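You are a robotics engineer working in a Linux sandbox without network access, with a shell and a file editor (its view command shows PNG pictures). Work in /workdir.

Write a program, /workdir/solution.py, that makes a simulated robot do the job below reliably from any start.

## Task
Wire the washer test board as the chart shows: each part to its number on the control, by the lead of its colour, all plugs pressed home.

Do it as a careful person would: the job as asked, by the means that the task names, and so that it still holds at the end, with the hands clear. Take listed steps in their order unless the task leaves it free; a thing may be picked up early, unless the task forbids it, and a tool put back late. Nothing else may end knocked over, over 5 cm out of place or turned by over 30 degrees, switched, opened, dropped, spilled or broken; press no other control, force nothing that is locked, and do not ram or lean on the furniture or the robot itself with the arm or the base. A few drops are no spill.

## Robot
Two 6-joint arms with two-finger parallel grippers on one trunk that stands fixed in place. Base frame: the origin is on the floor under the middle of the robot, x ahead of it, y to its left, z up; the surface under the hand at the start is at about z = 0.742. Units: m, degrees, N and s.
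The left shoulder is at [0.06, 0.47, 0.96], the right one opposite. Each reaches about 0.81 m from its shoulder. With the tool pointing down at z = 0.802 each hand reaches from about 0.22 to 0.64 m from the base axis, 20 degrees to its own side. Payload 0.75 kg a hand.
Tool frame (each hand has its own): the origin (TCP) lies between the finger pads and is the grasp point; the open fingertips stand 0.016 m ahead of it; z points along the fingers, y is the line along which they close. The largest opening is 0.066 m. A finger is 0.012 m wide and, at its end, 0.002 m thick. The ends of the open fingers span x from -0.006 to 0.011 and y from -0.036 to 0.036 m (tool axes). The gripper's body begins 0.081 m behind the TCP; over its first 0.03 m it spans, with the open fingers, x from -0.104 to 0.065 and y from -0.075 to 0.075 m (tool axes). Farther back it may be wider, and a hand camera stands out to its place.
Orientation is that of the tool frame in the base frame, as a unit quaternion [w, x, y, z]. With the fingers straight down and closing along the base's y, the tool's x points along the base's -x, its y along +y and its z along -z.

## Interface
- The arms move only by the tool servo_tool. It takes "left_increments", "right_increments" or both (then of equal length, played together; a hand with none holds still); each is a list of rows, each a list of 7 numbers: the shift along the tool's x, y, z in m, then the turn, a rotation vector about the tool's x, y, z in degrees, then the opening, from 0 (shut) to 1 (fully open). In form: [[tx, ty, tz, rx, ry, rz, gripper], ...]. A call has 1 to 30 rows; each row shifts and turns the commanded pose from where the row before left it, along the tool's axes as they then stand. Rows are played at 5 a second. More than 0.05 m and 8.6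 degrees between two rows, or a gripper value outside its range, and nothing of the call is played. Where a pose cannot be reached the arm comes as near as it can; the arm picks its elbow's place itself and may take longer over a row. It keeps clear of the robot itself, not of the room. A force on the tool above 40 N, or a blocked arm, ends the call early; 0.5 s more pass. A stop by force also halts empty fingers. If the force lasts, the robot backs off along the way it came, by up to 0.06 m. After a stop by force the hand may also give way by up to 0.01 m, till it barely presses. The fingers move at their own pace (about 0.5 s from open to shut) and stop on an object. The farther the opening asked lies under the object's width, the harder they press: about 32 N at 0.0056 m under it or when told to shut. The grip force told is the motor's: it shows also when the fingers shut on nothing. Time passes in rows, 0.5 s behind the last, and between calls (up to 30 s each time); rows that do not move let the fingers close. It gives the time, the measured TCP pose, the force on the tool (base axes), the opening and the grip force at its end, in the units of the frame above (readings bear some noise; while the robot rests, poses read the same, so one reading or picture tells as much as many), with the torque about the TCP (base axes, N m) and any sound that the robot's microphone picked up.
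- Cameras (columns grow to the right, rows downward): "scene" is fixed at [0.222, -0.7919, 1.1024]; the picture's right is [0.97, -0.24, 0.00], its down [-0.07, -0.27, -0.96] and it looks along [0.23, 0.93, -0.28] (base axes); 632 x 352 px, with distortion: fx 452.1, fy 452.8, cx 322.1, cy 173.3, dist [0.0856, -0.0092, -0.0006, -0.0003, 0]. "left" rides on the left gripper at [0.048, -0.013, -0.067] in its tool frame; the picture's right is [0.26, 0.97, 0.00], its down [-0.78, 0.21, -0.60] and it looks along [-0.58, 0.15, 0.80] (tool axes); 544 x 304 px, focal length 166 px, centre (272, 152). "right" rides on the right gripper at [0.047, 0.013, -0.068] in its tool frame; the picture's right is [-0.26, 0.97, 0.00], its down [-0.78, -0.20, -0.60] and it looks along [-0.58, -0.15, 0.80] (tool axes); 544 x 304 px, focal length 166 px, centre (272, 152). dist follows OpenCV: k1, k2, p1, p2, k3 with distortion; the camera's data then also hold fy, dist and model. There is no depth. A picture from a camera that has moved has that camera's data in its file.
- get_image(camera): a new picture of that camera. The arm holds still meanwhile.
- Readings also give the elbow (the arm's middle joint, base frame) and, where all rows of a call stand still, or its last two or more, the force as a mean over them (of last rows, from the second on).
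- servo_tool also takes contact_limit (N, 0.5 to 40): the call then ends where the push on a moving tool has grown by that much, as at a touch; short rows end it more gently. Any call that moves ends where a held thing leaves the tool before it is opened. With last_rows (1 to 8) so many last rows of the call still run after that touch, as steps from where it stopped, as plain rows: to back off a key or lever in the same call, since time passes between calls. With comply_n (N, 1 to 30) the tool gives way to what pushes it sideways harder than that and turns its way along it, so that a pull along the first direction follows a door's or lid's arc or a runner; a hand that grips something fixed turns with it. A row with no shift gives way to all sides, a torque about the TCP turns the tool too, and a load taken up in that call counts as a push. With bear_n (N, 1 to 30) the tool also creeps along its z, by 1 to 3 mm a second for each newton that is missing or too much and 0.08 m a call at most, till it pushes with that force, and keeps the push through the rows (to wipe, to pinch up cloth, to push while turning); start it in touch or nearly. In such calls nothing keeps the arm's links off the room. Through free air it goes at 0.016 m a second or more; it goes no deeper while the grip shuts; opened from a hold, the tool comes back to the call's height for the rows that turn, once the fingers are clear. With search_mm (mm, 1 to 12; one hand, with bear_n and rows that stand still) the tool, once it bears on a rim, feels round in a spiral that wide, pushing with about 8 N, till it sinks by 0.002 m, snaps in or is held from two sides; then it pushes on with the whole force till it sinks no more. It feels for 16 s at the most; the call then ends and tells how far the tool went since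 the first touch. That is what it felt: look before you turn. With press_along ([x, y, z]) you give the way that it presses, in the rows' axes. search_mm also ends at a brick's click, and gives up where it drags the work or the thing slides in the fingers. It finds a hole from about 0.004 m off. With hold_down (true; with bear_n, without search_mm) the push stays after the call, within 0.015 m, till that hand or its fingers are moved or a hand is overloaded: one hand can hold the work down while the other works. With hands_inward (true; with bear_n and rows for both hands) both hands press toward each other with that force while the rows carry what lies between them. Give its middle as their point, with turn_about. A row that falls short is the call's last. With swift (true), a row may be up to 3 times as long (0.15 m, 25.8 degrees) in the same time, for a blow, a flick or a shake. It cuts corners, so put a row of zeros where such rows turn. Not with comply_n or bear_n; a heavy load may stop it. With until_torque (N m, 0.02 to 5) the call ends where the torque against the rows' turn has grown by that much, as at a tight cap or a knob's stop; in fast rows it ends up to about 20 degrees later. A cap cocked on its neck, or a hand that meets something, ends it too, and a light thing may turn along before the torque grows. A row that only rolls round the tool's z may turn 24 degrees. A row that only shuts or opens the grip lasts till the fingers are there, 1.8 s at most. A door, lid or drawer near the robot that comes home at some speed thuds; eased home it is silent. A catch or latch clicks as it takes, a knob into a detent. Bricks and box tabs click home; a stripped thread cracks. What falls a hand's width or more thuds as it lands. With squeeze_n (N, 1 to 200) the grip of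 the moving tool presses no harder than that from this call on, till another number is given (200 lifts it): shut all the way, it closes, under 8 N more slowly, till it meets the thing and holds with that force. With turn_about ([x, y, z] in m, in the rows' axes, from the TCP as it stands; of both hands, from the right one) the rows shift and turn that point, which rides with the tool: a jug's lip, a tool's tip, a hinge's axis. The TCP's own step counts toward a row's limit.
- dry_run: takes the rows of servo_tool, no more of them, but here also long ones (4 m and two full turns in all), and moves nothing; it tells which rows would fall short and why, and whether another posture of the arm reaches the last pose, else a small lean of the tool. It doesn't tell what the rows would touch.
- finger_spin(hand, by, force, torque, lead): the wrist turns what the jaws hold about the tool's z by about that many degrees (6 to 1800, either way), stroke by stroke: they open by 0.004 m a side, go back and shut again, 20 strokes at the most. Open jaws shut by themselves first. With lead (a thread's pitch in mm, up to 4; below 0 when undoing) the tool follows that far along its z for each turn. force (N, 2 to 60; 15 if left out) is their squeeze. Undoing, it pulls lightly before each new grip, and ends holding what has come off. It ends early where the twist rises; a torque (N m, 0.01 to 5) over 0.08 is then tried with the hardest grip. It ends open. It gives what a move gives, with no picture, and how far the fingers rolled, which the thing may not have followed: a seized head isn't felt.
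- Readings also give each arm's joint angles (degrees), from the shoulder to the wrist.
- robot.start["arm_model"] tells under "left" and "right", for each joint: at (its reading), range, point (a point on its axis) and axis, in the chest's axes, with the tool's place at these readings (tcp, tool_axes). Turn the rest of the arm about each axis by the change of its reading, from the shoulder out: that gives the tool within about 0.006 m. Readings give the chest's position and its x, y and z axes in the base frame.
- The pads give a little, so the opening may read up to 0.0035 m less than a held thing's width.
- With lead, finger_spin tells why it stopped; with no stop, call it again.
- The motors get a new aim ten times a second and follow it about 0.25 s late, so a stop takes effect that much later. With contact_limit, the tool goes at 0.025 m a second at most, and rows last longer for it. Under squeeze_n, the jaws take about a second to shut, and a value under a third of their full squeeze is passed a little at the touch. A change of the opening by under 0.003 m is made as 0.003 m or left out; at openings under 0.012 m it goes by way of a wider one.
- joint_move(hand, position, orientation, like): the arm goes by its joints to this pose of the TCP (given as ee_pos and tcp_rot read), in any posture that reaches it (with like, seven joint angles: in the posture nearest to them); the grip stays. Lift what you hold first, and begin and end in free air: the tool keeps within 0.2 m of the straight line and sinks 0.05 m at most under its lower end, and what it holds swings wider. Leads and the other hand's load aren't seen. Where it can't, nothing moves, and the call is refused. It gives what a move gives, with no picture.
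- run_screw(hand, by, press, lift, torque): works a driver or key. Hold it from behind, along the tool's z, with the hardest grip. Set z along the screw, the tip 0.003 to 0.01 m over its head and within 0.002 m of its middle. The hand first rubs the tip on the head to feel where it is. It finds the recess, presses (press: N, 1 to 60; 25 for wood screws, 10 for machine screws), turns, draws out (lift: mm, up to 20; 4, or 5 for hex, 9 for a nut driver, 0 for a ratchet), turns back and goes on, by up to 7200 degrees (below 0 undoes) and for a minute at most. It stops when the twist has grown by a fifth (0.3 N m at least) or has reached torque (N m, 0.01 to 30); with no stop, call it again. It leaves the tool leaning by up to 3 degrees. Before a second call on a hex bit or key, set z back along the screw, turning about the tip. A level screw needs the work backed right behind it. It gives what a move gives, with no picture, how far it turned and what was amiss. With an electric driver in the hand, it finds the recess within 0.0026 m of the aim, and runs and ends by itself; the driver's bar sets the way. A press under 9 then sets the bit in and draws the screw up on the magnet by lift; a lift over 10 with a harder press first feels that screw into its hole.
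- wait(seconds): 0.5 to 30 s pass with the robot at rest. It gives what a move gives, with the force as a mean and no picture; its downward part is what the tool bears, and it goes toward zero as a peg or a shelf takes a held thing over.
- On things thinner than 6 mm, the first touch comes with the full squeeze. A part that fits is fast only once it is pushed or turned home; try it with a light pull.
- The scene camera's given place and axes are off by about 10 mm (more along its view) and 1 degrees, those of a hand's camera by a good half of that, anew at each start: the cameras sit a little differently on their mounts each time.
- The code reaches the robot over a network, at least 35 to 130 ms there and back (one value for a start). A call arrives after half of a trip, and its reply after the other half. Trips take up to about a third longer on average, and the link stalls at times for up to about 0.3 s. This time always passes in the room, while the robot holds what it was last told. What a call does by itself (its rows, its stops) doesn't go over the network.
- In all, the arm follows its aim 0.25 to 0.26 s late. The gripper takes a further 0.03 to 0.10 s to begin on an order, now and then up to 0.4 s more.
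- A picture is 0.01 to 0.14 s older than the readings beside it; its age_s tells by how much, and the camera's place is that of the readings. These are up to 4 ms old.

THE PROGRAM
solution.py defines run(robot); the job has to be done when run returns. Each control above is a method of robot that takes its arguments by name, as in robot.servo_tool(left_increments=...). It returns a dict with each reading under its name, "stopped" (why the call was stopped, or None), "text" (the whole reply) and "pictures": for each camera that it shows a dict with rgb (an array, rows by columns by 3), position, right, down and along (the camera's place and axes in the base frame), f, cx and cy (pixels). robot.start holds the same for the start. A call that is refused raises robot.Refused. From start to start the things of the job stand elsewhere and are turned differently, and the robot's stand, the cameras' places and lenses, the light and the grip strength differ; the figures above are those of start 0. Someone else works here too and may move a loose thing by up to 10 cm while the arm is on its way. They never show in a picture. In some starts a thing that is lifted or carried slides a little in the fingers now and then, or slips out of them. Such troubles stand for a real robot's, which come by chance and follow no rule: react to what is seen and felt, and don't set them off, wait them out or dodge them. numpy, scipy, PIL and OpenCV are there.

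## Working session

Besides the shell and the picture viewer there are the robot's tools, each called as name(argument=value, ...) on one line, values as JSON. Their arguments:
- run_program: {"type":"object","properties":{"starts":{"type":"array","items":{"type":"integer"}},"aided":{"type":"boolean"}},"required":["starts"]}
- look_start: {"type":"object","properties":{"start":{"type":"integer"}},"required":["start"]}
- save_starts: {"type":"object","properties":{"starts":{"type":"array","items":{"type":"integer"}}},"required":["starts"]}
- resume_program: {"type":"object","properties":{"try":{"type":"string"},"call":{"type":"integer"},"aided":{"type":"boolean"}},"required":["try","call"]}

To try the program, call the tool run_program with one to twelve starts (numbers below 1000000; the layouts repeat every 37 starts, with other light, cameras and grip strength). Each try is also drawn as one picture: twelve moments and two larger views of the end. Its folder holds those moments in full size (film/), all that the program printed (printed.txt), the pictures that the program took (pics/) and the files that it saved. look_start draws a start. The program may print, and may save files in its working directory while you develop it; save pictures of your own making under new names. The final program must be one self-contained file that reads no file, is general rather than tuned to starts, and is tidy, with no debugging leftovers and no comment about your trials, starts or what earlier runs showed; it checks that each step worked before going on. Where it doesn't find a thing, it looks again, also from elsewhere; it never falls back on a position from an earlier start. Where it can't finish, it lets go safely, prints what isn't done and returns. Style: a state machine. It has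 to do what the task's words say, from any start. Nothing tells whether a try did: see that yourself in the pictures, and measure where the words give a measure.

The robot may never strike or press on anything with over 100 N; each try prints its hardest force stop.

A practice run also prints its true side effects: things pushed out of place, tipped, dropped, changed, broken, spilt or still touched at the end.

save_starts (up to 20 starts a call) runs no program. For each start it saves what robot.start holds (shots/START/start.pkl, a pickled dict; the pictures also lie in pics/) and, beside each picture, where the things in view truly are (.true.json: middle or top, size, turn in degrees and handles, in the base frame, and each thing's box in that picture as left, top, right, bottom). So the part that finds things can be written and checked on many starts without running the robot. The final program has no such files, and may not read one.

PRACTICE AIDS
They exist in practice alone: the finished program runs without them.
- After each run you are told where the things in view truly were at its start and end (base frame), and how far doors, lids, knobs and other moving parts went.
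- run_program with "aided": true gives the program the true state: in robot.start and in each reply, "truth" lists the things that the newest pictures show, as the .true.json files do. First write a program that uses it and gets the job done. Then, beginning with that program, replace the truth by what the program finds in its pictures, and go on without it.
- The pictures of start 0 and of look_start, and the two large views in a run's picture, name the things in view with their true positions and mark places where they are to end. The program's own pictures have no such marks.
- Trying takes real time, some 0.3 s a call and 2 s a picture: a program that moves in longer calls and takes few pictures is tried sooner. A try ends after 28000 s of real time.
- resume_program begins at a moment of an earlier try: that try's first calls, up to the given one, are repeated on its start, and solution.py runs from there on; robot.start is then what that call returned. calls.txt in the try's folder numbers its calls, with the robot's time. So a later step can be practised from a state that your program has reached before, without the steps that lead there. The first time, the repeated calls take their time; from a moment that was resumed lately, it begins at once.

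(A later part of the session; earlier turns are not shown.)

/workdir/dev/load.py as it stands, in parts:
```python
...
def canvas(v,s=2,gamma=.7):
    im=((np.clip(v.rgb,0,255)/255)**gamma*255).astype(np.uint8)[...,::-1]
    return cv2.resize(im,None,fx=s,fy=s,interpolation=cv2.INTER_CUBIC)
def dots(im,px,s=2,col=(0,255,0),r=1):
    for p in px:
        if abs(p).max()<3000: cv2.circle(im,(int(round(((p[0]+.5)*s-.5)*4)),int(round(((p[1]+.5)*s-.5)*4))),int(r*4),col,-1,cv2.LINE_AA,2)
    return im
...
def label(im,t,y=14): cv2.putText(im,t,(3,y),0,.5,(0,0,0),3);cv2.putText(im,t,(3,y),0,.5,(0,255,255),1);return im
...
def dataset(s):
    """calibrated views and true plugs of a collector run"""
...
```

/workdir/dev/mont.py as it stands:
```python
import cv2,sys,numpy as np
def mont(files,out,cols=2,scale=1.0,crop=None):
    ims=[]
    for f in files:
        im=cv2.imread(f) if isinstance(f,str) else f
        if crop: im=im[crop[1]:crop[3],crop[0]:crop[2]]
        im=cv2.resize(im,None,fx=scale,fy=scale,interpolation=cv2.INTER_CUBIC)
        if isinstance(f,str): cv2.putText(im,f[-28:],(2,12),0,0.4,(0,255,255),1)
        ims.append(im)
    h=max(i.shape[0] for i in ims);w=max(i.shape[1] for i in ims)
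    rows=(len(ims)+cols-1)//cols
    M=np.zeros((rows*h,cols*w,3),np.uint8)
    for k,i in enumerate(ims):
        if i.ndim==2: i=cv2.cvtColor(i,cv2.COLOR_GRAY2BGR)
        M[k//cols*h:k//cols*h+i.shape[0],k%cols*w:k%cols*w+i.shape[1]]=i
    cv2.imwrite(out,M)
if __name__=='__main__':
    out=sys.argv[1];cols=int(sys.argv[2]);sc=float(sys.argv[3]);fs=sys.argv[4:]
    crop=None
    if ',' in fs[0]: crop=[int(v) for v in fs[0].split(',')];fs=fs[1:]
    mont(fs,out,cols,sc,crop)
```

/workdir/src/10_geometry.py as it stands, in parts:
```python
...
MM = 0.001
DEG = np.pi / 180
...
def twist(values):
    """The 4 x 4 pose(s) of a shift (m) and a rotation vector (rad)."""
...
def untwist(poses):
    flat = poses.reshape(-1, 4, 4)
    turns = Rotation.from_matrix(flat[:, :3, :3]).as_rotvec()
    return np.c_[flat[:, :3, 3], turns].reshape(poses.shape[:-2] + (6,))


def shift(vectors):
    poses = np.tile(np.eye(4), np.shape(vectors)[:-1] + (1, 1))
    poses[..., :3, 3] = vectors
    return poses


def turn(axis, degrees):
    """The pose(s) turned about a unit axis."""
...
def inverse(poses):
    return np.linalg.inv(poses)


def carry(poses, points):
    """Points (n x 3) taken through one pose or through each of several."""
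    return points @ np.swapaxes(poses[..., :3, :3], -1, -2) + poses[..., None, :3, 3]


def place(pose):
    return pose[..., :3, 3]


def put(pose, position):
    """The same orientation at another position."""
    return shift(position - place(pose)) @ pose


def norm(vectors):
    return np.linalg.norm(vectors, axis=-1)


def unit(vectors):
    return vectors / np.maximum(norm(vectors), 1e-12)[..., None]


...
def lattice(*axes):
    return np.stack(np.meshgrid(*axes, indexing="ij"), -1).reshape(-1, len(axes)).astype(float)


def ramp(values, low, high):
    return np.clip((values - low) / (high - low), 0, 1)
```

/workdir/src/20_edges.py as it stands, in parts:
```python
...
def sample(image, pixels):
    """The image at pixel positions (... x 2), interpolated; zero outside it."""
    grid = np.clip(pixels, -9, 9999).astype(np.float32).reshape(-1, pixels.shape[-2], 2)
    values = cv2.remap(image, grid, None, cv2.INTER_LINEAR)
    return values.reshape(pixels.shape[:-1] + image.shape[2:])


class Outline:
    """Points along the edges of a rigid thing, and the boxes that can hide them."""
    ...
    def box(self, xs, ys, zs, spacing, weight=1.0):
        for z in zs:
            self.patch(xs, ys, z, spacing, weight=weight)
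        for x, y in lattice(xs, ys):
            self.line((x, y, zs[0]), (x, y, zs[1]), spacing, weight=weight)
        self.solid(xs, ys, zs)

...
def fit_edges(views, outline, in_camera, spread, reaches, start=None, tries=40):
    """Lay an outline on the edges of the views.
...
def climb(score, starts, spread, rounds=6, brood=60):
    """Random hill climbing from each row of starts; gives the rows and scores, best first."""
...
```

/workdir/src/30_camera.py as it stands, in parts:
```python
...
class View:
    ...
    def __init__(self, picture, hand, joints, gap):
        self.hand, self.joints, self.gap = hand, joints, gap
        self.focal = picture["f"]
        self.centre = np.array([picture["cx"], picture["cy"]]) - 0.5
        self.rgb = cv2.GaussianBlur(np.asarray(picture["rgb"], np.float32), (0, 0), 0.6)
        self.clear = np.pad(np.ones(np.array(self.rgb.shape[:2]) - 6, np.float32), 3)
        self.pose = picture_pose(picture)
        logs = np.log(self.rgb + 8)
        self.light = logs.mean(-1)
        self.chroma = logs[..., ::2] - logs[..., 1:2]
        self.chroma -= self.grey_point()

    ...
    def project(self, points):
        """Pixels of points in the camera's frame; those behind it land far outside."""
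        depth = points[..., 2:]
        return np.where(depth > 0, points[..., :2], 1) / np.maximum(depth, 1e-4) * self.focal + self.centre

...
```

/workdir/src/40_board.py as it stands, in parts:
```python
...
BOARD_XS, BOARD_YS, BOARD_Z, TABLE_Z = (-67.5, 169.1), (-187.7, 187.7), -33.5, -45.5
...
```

View /workdir/view/a.png

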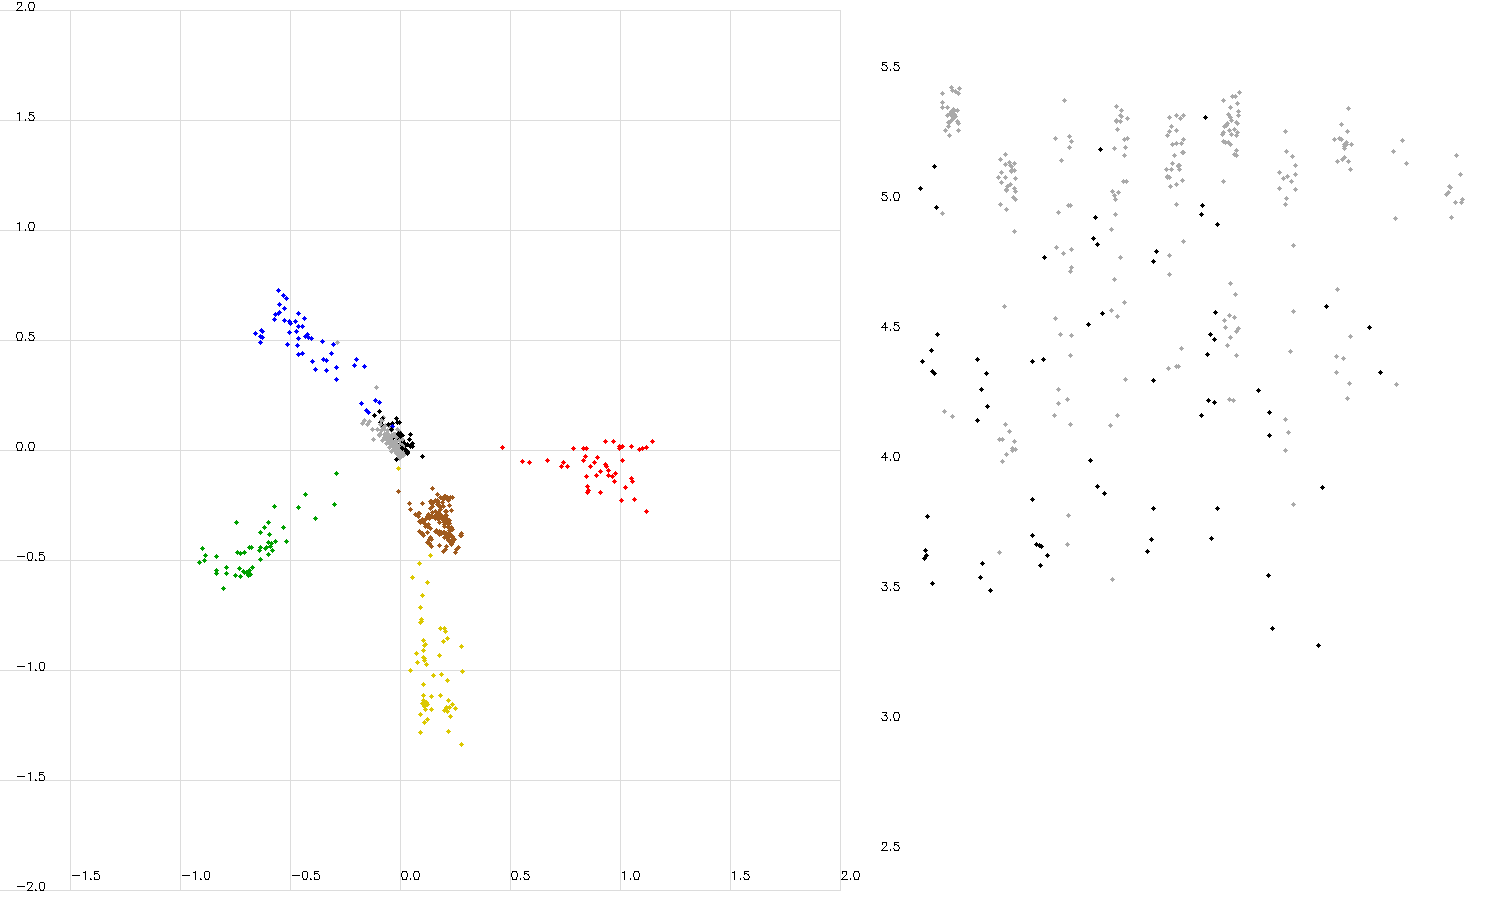

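```bash
cd /workdir; cat > src/60_plugs.py <<'E'


# ---------------------------------------------------------------- seeing the plugs

# Plug frame (mm): origin in the middle of the body, z toward the metal tip, y along the wide side.
BODY = np.array([6, 9, 11])
TIP = np.array([2.8, 6, 19])
# For each colour: its direction in the chroma plane, and where it begins to count and counts in full.
HUES = {"red": (-5, 0.2, 0.65), "green": (-143, 0.12, 0.55), "blue": (133, 0.2, 0.55), "yellow": (-82, 0.3, 0.8)}


def plug_outline():
    outline = Outline()
    outline.box(*((-half, half) for half in BODY - 0.15), 1.5)
    outline.box((-TIP[0], TIP[0]), (-TIP[1], TIP[1]), (BODY[2], TIP[2]), 1.2)
    return outline


def plug_probes():
    """Pairs of points, one on the lead's colour and one off it, as seen from any side.

    Each is sideways (in half widths of the body, plus mm), along the plug and toward the camera (mm).
    """
    pairs = []
    for side in (1, -1):
        pairs += [[(side, -2 * side, z, 0), (side, 2 * side, z, 0)] for z in (-7, 0, 7)]
        pairs += [[(0, 0, z, 0), (0, 5.5 * side, z, 0)] for z in (-21, -26, -31)]
        pairs += [[(0, 2 * side, 8, 6), (0, 2 * side, z, 3)] for z in (15, 17.5)]
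        pairs += [[(side, -3 * side, -8, 0), (side, -1.5 * side, -17, 0)]]
    return np.reshape(pairs, (-1, 4))


PLUG = plug_outline()
PROBES = plug_probes()


def likeness(view, colour):
    """How much each pixel looks like a lead of this colour."""
    if colour not in view.maps:
        if colour in HUES:
            angle, low, high = HUES[colour]
            along, across = np.moveaxis(view.chroma @ turn(Z, angle)[:2, :2], -1, 0)
            values = ramp(along - 1.2 * np.abs(across), low, high)
        else:
            values = ramp(view.light, 5.2, 2.8) * 2 * ramp(norm(view.chroma), 0.45, 0.2)
        view.maps = {colour: values.astype(np.float32)}
    return view.maps[colour]


def plug_contrast(views, colour, poses):
    """How well a plug at each pose stands out in the views, from -1 to 1."""
    total, weight = 0, 4
    for view in views:
        in_camera = inverse(view.pose) @ poses
        eyes = place(inverse(in_camera))
        toward = unit(eyes * [1, 1, 0])[:, None]
        aside = np.cross(Z, toward)
        widths = (np.abs(aside) @ BODY * PROBES[:, 0] + PROBES[:, 1])[..., None]
        pixels = view.project(carry(in_camera, (widths * aside + PROBES[:, 2:3] * Z + PROBES[:, 3:] * toward) * MM))
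        values, clear = sample(likeness(view, colour), pixels), sample(view.clear, pixels)
        weights = clear[:, ::2] * clear[:, 1::2] * np.minimum(1, 0.2 / norm(eyes))[:, None] ** 2
        total += (weights * np.tanh((values[:, ::2] - values[:, 1::2]) / 0.4)).sum(1)
        weight += weights.sum(1)
    return total / weight


def fit_plug(views, pose, spread, reaches=(5, 3)):
    """Lay the plug's edges on the views, each of which may be a little off; gives the pose and the fit."""
    def in_camera(view, values):
        first = 6 + 2 * views.index(view)
        drift = np.c_[values[:, first:first + 2], np.zeros(len(values))]
        return shift(drift) @ inverse(view.pose) @ pose @ twist(values[:, :6])

    fit = fit_edges(views, PLUG, in_camera, np.diag([*spread] + [0.6 * MM] * 2 * len(views)), reaches)
    return pose @ twist(fit.values[:6]), fit


def views_of(views, position, most=5):
    """The nearest views that show a place."""
    shown = [view for view in views if sample(view.clear, view.pixels(position[None]))[0] > 0.99]
    return sorted(shown, key=lambda view: norm(place(view.pose) - position))[:most]


def locate_plug(views, colour, guess, doubt=4 * MM):
    """The pose of a loose plug near a guess, and how sure that is."""
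    spread = np.array([doubt] * 3 + [10 * DEG] * 2 + [0])
    found, _ = climb(lambda values: plug_contrast(views, colour, guess @ twist(values)), np.zeros((2, 6)), spread)
    rough = guess @ twist(found[0])
    fits = [fit_plug(views, rough @ turn(Z, roll), [1.5 * MM] * 3 + [4 * DEG] * 2 + [12 * DEG]) for roll in (0, 90)]
    pose, fit = max(fits, key=lambda entry: entry[1].share)
    return pose, (fit.share + plug_contrast(views, colour, pose[None])[0]) / 2


def plug_guesses(views, colour, board, most):
    """Likely poses of lying plugs, from the views laid onto level planes around the board."""
    pitch = 3
    xs, ys = np.arange(-200, 330, pitch), np.arange(-480, 480, pitch)
    cells = lattice(*[np.arange(-12, 13) * pitch] * 2, [0])
    yaws, guesses = np.arange(0, 360, 20), []
    for level in TABLE_Z + np.array([7, 19, 34, 52]):
        points = carry(board, lattice(xs, ys, [level]) * MM).reshape(len(xs), len(ys), 3)
        total, weight = 0, 0.02
        for view in views:
            pixels, sight = view.pixels(points), place(view.pose) - points
            weights = sample(view.clear, pixels) * (0.2 * sight[..., 2] / (sight ** 2).sum(-1)) ** 2
            total, weight = total + weights * sample(likeness(view, colour), pixels), weight + weights
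        plane, matches = (total / weight).astype(np.float32), []
        for yaw in yaws:
            along, across, _ = carry(turn(Z, -yaw), cells).T.reshape(3, 25, 25)

            def mean(x, y, length, width):
                mask = ramp(length - np.abs(along - x), -1.5, 1.5) * ramp(width - np.abs(across - y), -1.5, 1.5)
                return cv2.filter2D(plane, -1, mask / mask.sum())

            body = mean(0, 0, 9, 7)
            cues = [body - (mean(0, 16, 9, 3) + mean(0, -16, 9, 3)) / 2, body - mean(18, 0, 3, 4),
                    2 * mean(-25, 0, 7, 2) - mean(-25, 8, 7, 2) - mean(-25, -8, 7, 2)]
            matches.append(np.prod(np.clip(cues, 0, 0.7), 0))
        best = np.max(matches, 0) * ramp(weight, 0.05, 0.5)
        for i, j in np.argwhere((best > 0.003) & (best == cv2.dilate(best, np.ones((7, 7))))):
            yaw = yaws[np.argmax([match[i, j] for match in matches])]
            guesses.append((best[i, j], put(board, points[i, j]) @ turn(Z, yaw + 180) @ turn(Y, -90)))
    poses = []
    for _, pose in sorted(guesses, key=lambda guess: -guess[0]):
        if len(poses) < most and all(norm(place(pose) - place(other)) > 14 * MM for other in poses):
            poses.append(pose)
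    return poses
E
sed -i 's/        self.chroma -= self.grey_point()/        self.chroma -= self.grey_point()\n        self.maps = {}/' src/30_camera.py
cat > dev/t_plugs.py <<'E'
exec(open('/workdir/dev/load.py').read())
for s in (0,3,4,6,21,35):
    rig,V,T=dataset(s)
    far=[v for v in V if v.pose[2,3]>rig.board[2,3]+.13]
    use=[v for v in far if v.gap>.03][2:]+[v for v in far if v.gap<.03][::8]
    for c in ('black','blue','yellow','red','green'):
        t=time.time();G=plug_guesses(use,c,rig.board,8 if c=='black' else 4);t1=time.time();out=''
        for g in G:
            P,sc=locate_plug(views_of(use,place(g)),c,g)
            e=min((untwist(inverse(Q@turn(Z,180))@P) for cc,Q in T if cc==c),key=lambda e:norm(e[:3]))
            out+=' %.2f'%sc+(str((e/([MM]*3+[DEG]*3)).round().astype(int)).replace('  ',' ').replace('  ',' ') if norm(e[:3])<.012 else '(%d)'%(norm(e[:3])*1000))
        print(s,c[:3],'%.1f %.1f'%(t1-t,time.time()-t1),out)
E
python3 dev/t_plugs.py
```

```text
0 bla 1.4 0.1  0.32(600) 0.33(594) 0.30(577) 0.31(587) 0.41(592) 0.33(591) 0.30(575) 0.38(593)
0 blu 1.4 0.4  0.74[ 0 1 -3 0 -3 3] 0.70[-1 2 -3 0 -2 6] 0.74[ 0 1 -3 0 -3 3] 0.39(20)
0 yel 1.5 0.4  0.63[-1 2 -1 -1 2 2] 0.58[-1 2 0 -5 8 5] 0.57[ 1 4 0 -2 4 5] 0.33(44)
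0 red 1.5 0.3  0.68[-1 -1 -1 1 -3 0] 0.49[ 0 0 -4 -144 5 35] 0.71[ 0 0 0 0 -2 -1] 0.44(23)
0 gre 1.4 0.3  0.68[-2 0 0 0 -4 -2] 0.68[-1 0 1 0 -3 -2] 0.67[-1 0 0 -1 -5 -2] 0.60(12)
3 bla 1.5 0.5  0.44(294) 0.22(635) 0.67[-2 -4 3 -1 0 3] 0.33(90) 0.40(612) 0.23(115) 0.27(526) 0.30(154)
3 blu 1.4 0.3  0.72[-2 -5 1 0 1 5] 0.70[-1 -5 1 0 -2 2] 0.34(16) 0.48(281)
3 yel 1.4 0.3  0.62[ -2 -3 6 -12 18 3] 0.49[ 1 -1 5 -25 27 0] 0.54(23) 0.40(39)
3 red 1.4 0.4  0.70[-1 -2 -5 0 2 -4] 0.41[ -4 -2 -11 150 -30 14] 0.74[-1 -2 -5 0 0 -3] 0.53(15)
3 gre 1.5 0.4  0.72[-2 -1 -7 -1 0 -1] 0.41[ -1 -4 -11 134 10 11] 0.71[-1 -1 -7 0 2 0] 0.77[-2 -1 -7 1 3 -1]
4 bla 1.6 0.4  0.32(190) 0.34(223) 0.30(225) 0.32(205) 0.41(373) 0.31(369) 0.40(371) 0.66[-1 0 -2 0 -2 6]
4 blu 1.6 0.2  0.46[ 1 1 -4 11 11 -2] 0.42(258) 0.40(249) 0.31(265)
4 yel 1.5 0.2  0.61[-2 -1 -1 -2 6 6] 0.66[ 0 1 -2 -3 7 3] 0.62[ 3 2 -3 -1 1 5] 0.37(58)
4 red 1.5 0.3  0.74[ 3 -3 -1 0 -3 -4] 0.75[ 2 -3 0 1 3 -3] 0.53(42) 0.47(64)
4 gre 1.6 0.4  0.39[ -4 -1 -4 168 -10 -41] 0.71[ 3 -3 0 -1 -5 -4] 0.73[ 0 -2 0 -2 -4 -3] 0.71[ 3 -3 0 -1 -4 -4]
6 bla 1.5 0.2  0.22(252) 0.14(251) 0.19(265) 0.25(247) 0.20(264) 0.33(236) 0.18(466) 0.22(506)
6 blu 1.4 0.4  0.69[-2 2 -7 2 -2 4] 0.75[-1 3 -7 2 -4 2] 0.42(15) 0.25(31)
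6 yel 1.4 0.4  0.64[ 0 3 -8 -3 5 3] 0.52[ 0 5 -9 -22 14 2] 0.59[ 2 5 -6 -12 15 3] 0.49(14)
6 red 1.4 0.3  0.68[-1 4 4 1 -2 -1] 0.72[-1 4 5 1 -3 -4] 0.52[ 8 0 3 -5 -2 -10] 0.45(14)
6 gre 1.4 0.3  0.41[ 1 -1 4 145 13 -4] 0.68[-2 3 7 -1 -1 -1] 0.69[-2 4 9 -2 -2 -2] 0.68[-1 3 7 1 1 -1]
21 bla 1.6 0.3  0.56(303) 0.44(300) 0.72[-1 3 4 0 -1 1] 0.51(302) 0.29(273) 0.38(45) 0.69[-1 3 4 0 -3 1] 0.45(298)
21 blu 1.5 0.3  0.74[ 0 5 -1 -4 7 1] 0.71[-1 5 0 -1 3 0] 0.52(18) 0.33(40)
21 yel 1.5 0.4  0.45[ 0 8 1 148 5 -21] 0.29(22) 0.43[ -1 7 1 -132 4 -8] 0.20(39)
21 red 1.5 0.3  0.70[-1 -9 -2 -1 -1 -2] 0.72[ 0 -9 -2 -1 -2 -2] 0.35(32) 0.27(47)
21 gre 1.5 0.4  0.70[ 1 -12 -2 -2 1 0] 0.72[ 0 -10 -2 -1 -1 -2] 0.59(18) 0.57(18)
35 bla 1.6 0.3  0.39(508) 0.30(202) 0.26(199) 0.44(291) 0.24(505) 0.27(453) 0.41(287) 0.26(205)
35 blu 1.6 0.4  0.43[ -1 -3 -7 -128 -25 -4] 0.42[ 0 1 -6 95 2 3] 0.46[ 4 2 -4 101 -25 -3] 0.25(27)
35 yel 1.6 0.5  0.67[ 0 -2 -2 -2 4 1] 0.59[ 1 -1 -1 -11 11 1] 0.67[-1 -2 -2 -3 5 1] 0.35(43)
35 red 1.6 0.3  0.72[2 5 1 0 0 0] 0.73[1 5 0 2 2 2] 0.72[ 0 6 -1 1 1 0] 0.57(19)
35 gre 1.6 0.4  0.74[ 0 6 1 1 -1 -4] 0.74[ 1 5 1 1 1 -4] 0.75[ 1 5 1 1 -1 -4] 0.74[-1 6 1 0 -1 -4]
```

```bash
cd /workdir; cat > dev/t_ortho.py <<'E'
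exec(open('/workdir/dev/load.py').read())
R=[]
for s in (0,3,4,6,21,35):
    rig,V,T=dataset(s)
    far=[v for v in V if v.pose[2,3]>rig.board[2,3]+.13]
    use=[v for v in far if v.gap>.03][2:]+[v for v in far if v.gap<.03][::8]
    xs, ys = np.arange(-260, 380, 1.5), np.arange(-560, 560, 1.5)
    points = carry(rig.board, lattice(xs, ys, [TABLE_Z+7]) * MM).reshape(len(xs), len(ys), 3)
    total, weight = 0, 0.02
    for view in use:
        pixels, sight = view.pixels(points), place(view.pose) - points
        weights = sample(view.clear, pixels) * (0.2 * sight[..., 2] / (sight ** 2).sum(-1)) ** 2
        total, weight = total + weights[...,None] * sample(view.rgb, pixels), weight + weights
    im=np.ascontiguousarray((total/weight[...,None])[...,::-1].astype(np.uint8))
    for g in plug_guesses(use,'black',rig.board,12):
        p=place(inverse(rig.board)@g)/MM;cv2.circle(im,(int((p[1]+560)/1.5),int((p[0]+260)/1.5)),8,(0,0,255))
    R.append(im[::-1,::-1])
cv2.imwrite('view/a.png',np.vstack([np.hstack(R[i:i+2]) for i in (0,2,4)]))
E
python3 dev/t_ortho.py
```

```text
(no output)
```

View /workdir/view/a.png

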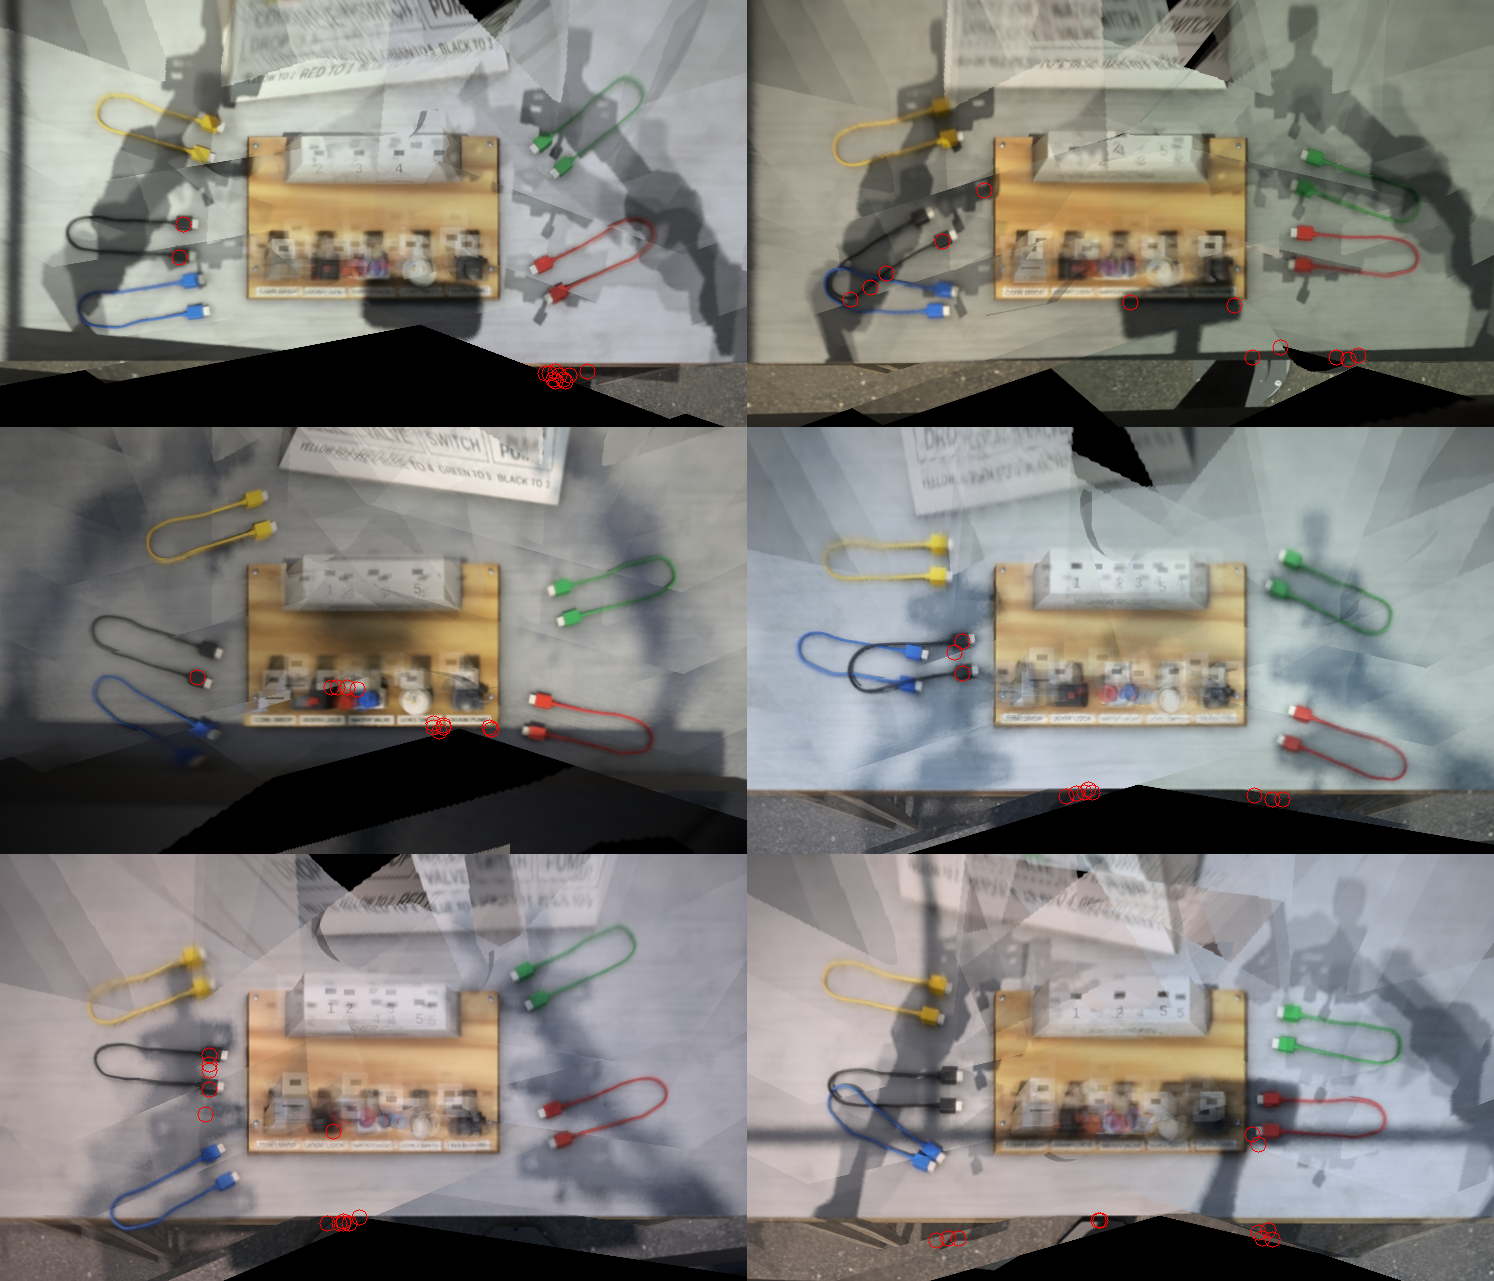

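```bash
cd /workdir; python3 - <<'E'
p='src/60_plugs.py';s=open(p).read()
a=s.index('def plug_probes');b=s.index('PLUG = plug_outline')
s=s[:a]+'''def plug_probes():
    """Triples of points, one on the lead's colour and two off it, for the sides, the cable and the tip.

    Each point lies sideways (in half widths of the body, plus mm), along the plug and toward the camera.
    """
    sides = [[(side, -2 * side, z, 0), (side, 2 * side, z - 1, 0), (side, 2 * side, z + 1, 0)]
             for side in (1, -1) for z in (-5, 5)]
    cable = [[(0, 0, z, 0), (0, 6, z, 0), (0, -6, z, 0)] for z in (-19, -23, -27, -32)]
    ends = [[(0, 2.5 * side, 8, 6), (0, 2.5 * side, 16, 3), (0, 0, 17, 3)] for side in (1, -1)]
    ends += [[(side, -3 * side, -8, 0), (side, -side, -17, 0), (side, -side, -20, 0)] for side in (1, -1)]
    return np.reshape([sides, cable, ends], (-1, 4))


'''+s[b:]
a=s.index('        values, clear = sample(likeness');b=s.index('def fit_plug')
s=s[:a]+'''        values = sample(likeness(view, colour), pixels).reshape(-1, 3, 4, 3)
        weights = sample(view.clear, pixels).reshape(values.shape).min(-1)
        weights *= np.minimum(1, 0.2 * norm(eyes[:, :2]) / norm(eyes) ** 2)[:, None, None] ** 2
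        total += (weights * np.tanh((values[..., 0] - values[..., 1:].max(-1)) / 0.35)).sum(-1)
        weight += weights.sum(-1)
    return (total / weight).mean(1) - (total / weight).std(1) / 2


'''+s[b:]
s=s.replace("total, weight = 0, 4\n","total, weight = 0, 0.7\n")
s=s[:s.index('def plug_guesses')]+'''def plug_guesses(views, colour, board, most):
    """Likely poses of lying plugs, from the views laid onto level planes around the board."""
    xs, ys = np.arange(-160, 330, 5), np.arange(-480, 480, 5)
    places, blobs = [], []
    for level, chance in ((6, 1), (18, 0.8), (34, 0.6), (52, 0.6)):
        points = carry(board, lattice(xs, ys, [TABLE_Z + level]) * MM).reshape(len(xs), len(ys), 3)
        total, weight = 0, 0
        for view in views:
            pixels, sight = view.pixels(points), place(view.pose) - points
            weights = sample(view.clear, pixels) * (0.2 * sight[..., 2] / (sight ** 2).sum(-1)) ** 2
            total, weight = total + weights * sample(likeness(view, colour), pixels), weight + weights
        spot, ground = (cv2.GaussianBlur(total, (0, 0), size) / (cv2.GaussianBlur(weight, (0, 0), size) + 1e-6)
                        for size in (0.7, 4))
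        places.append(points.reshape(-1, 3))
        blobs.append(((spot - ground) * ramp(weight, 0.05, 0.4) * chance).ravel())
    places = np.concatenate(places)[np.argsort(-np.concatenate(blobs))[:700]]
    poses = shift(places)[:, None] @ turn(Z, np.arange(0, 360, 15)) @ turn(Y, -90)
    scores = plug_contrast(views, colour, poses.reshape(-1, 4, 4)).reshape(len(places), -1)
    guesses = []
    while len(guesses) < most and scores.max() > 0.05:
        best = np.unravel_index(scores.argmax(), scores.shape)
        guesses.append(poses[best])
        scores[norm(places - places[best[0]]) < 14 * MM] = 0
    return guesses
'''
open(p,'w').write(s)
E
sed -i "s/8 if c=='black' else 4/5 if c=='black' else 3/" dev/t_plugs.py; python3 dev/t_plugs.py
```

```text
0 bla 1.0 0.5  0.73[-1 2 -2 0 0 3] 0.66[-1 2 -2 1 -4 1] 0.12(438) 0.40(296) 0.29(92)
0 blu 0.9 0.4  0.76[ 0 2 -2 0 -3 3] 0.71[-1 2 -3 0 -2 6] 0.75[ 0 1 -3 0 -3 3]
0 yel 0.9 0.3  0.62[ 0 3 -1 -1 2 3] 0.60[-1 3 0 -5 8 5] 0.32[ -2 2 -5 156 2 -16]
0 red 0.9 0.2  0.69[-1 -1 -1 0 -5 0] 0.72[ 0 0 0 0 -3 -2] 0.70[ 1 -2 -1 -7 -10 0]
0 gre 0.9 0.3  0.66[-2 0 0 -1 -5 -2] 0.69[-1 0 1 -1 -7 -3] 0.69[ 1 -1 1 -5 -13 -1]
3 bla 0.9 0.5  0.69[-1 -3 3 -5 9 3] 0.59[-3 -4 4 1 -2 5] 0.06(444) 0.18(87) 0.24(546)
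3 blu 0.9 0.2  0.74[-2 -5 1 0 -1 5] 0.70[-1 -5 1 -1 -2 2] 0.70[-1 -5 1 -1 -2 3]
3 yel 0.9 0.3  0.64[-1 -3 5 -7 10 3] 0.54[ -1 -3 6 -10 11 1] 0.32[ -2 -2 -2 -120 95 27]
3 red 0.9 0.3  0.68[-1 -2 -6 -2 -3 -3] 0.74[-1 -2 -5 -1 -2 -3] 0.53(20)
3 gre 0.9 0.3  0.73[-1 -1 -7 0 2 0] 0.78[-2 -1 -8 0 1 -2] 0.73[-2 -1 -7 -2 0 -1]
4 bla 0.9 0.3  0.67[ 0 0 -2 0 -1 5] 0.67[-1 1 -2 0 0 2] 0.32(364) 0.35(369) 0.19(216)
4 blu 0.9 0.1  0.46[ -2 2 -9 -16 -17 1] 0.32(259) 0.30(259)
4 yel 0.9 0.2  0.65[ 1 1 -2 -5 10 3] 0.55[ 0 0 -2 -4 10 6] 0.37(61)
4 red 0.9 0.2  0.76[ 2 -3 0 1 4 -3] 0.50(58) 0.69[ 4 -3 0 -1 3 1]
4 gre 0.9 0.4  0.72[ 2 -3 0 -2 -6 -4] 0.74[ 0 -2 0 -2 -4 -3] 0.73[ 1 -3 1 -2 -3 -4]
6 bla 0.9 0.4  0.60[-2 -1 -8 4 -6 0] 0.62[-2 0 -8 1 -4 3] 0.43(36) 0.43(15) 0.34(174)
6 blu 0.8 0.3  0.75[ 0 3 -7 3 -7 7] 0.68[-2 2 -7 3 -4 4] 0.67[-1 3 -7 3 -5 3]
6 yel 0.8 0.3  0.65[ 0 3 -8 -1 3 3] 0.59[-1 2 -9 -1 3 2] 0.57[ 2 7 -9 -2 4 1]
6 red 0.9 0.3  0.70[-1 4 5 1 -3 -4] 0.69[-1 3 4 2 1 -2] 0.71[-1 4 5 -1 -3 -4]
6 gre 0.9 0.3  0.69[-1 3 7 0 0 -1] 0.70[-2 4 9 -2 -2 -2] 0.69[-1 2 8 3 2 -1]
21 bla 0.9 0.5  0.69[-3 3 3 0 -3 1] 0.67[-1 3 4 0 -3 1] 0.61[ 2 5 5 -8 8 3] 0.23(44) 0.41(45)
21 blu 0.9 0.3  0.74[ 0 5 0 -2 4 0] 0.76[ 0 5 -1 -4 5 1] 0.35(251)
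21 yel 0.9 0.3  0.42[-3 3 4 0 3 4] 0.49[-2 4 4 5 0 0] 0.34(12)
21 red 0.9 0.3  0.72[ 0 -9 -2 -1 -2 -2] 0.71[-1 -9 -2 -1 -1 -2] 0.51(24)
21 gre 0.9 0.3  0.72[ 0 -11 -2 -3 -2 0] 0.74[ 0 -11 -2 -1 -2 -2] 0.73[ 1 -11 -2 0 0 -2]
35 bla 0.9 0.5  0.64[ 2 -2 -1 -3 8 2] 0.66[-1 -3 -3 1 -2 5] 0.37(458) 0.38(16) 0.24(102)
35 blu 0.9 0.3  0.65[ 0 -2 -3 3 -5 4] 0.69[ 1 -1 -3 1 -5 3] 0.65[-1 -3 -3 2 -4 4]
35 yel 0.9 0.4  0.68[ 0 -2 -2 -1 2 1] 0.61[-1 -2 -2 -5 5 1] 0.57[ 3 2 0 -10 11 1]
35 red 0.9 0.2  0.73[ 1 5 0 -1 -5 0] 0.74[1 5 0 2 2 2] 0.63(21)
35 gre 0.9 0.3  0.76[ 0 6 1 0 -1 -4] 0.75[ 1 5 1 1 1 -4] 0.75[ 1 4 1 0 0 -4]
```

```bash
cd /workdir; python3 - <<'E'
exec(open('/workdir/dev/load.py').read())
rig,V,T=dataset(4)
R=[]
for v in [v for v in V if v.i in(147,149,151,153,155,157,159,161)or v.pose[0,3]<.27][:9]:
    im=canvas(v,1,.5)
    for x,z,c in ((.2,.83,(0,0,255)),(.18,.83,(0,255,0)),(.18,.80,(255,0,0)),(.16,.80,(0,255,255))):
        dots(im,v.pixels(lattice([x],np.arange(-.6,.6,.01),[z])),1,c,.8)
    R.append(label(im,str(place(v.pose).round(2))))
while len(R)%3:R.append(R[0]*0)
cv2.imwrite('view/a.png',np.vstack([np.hstack(R[i:i+3]) for i in range(0,len(R),3)]))
E
```

```text
(no output)
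```

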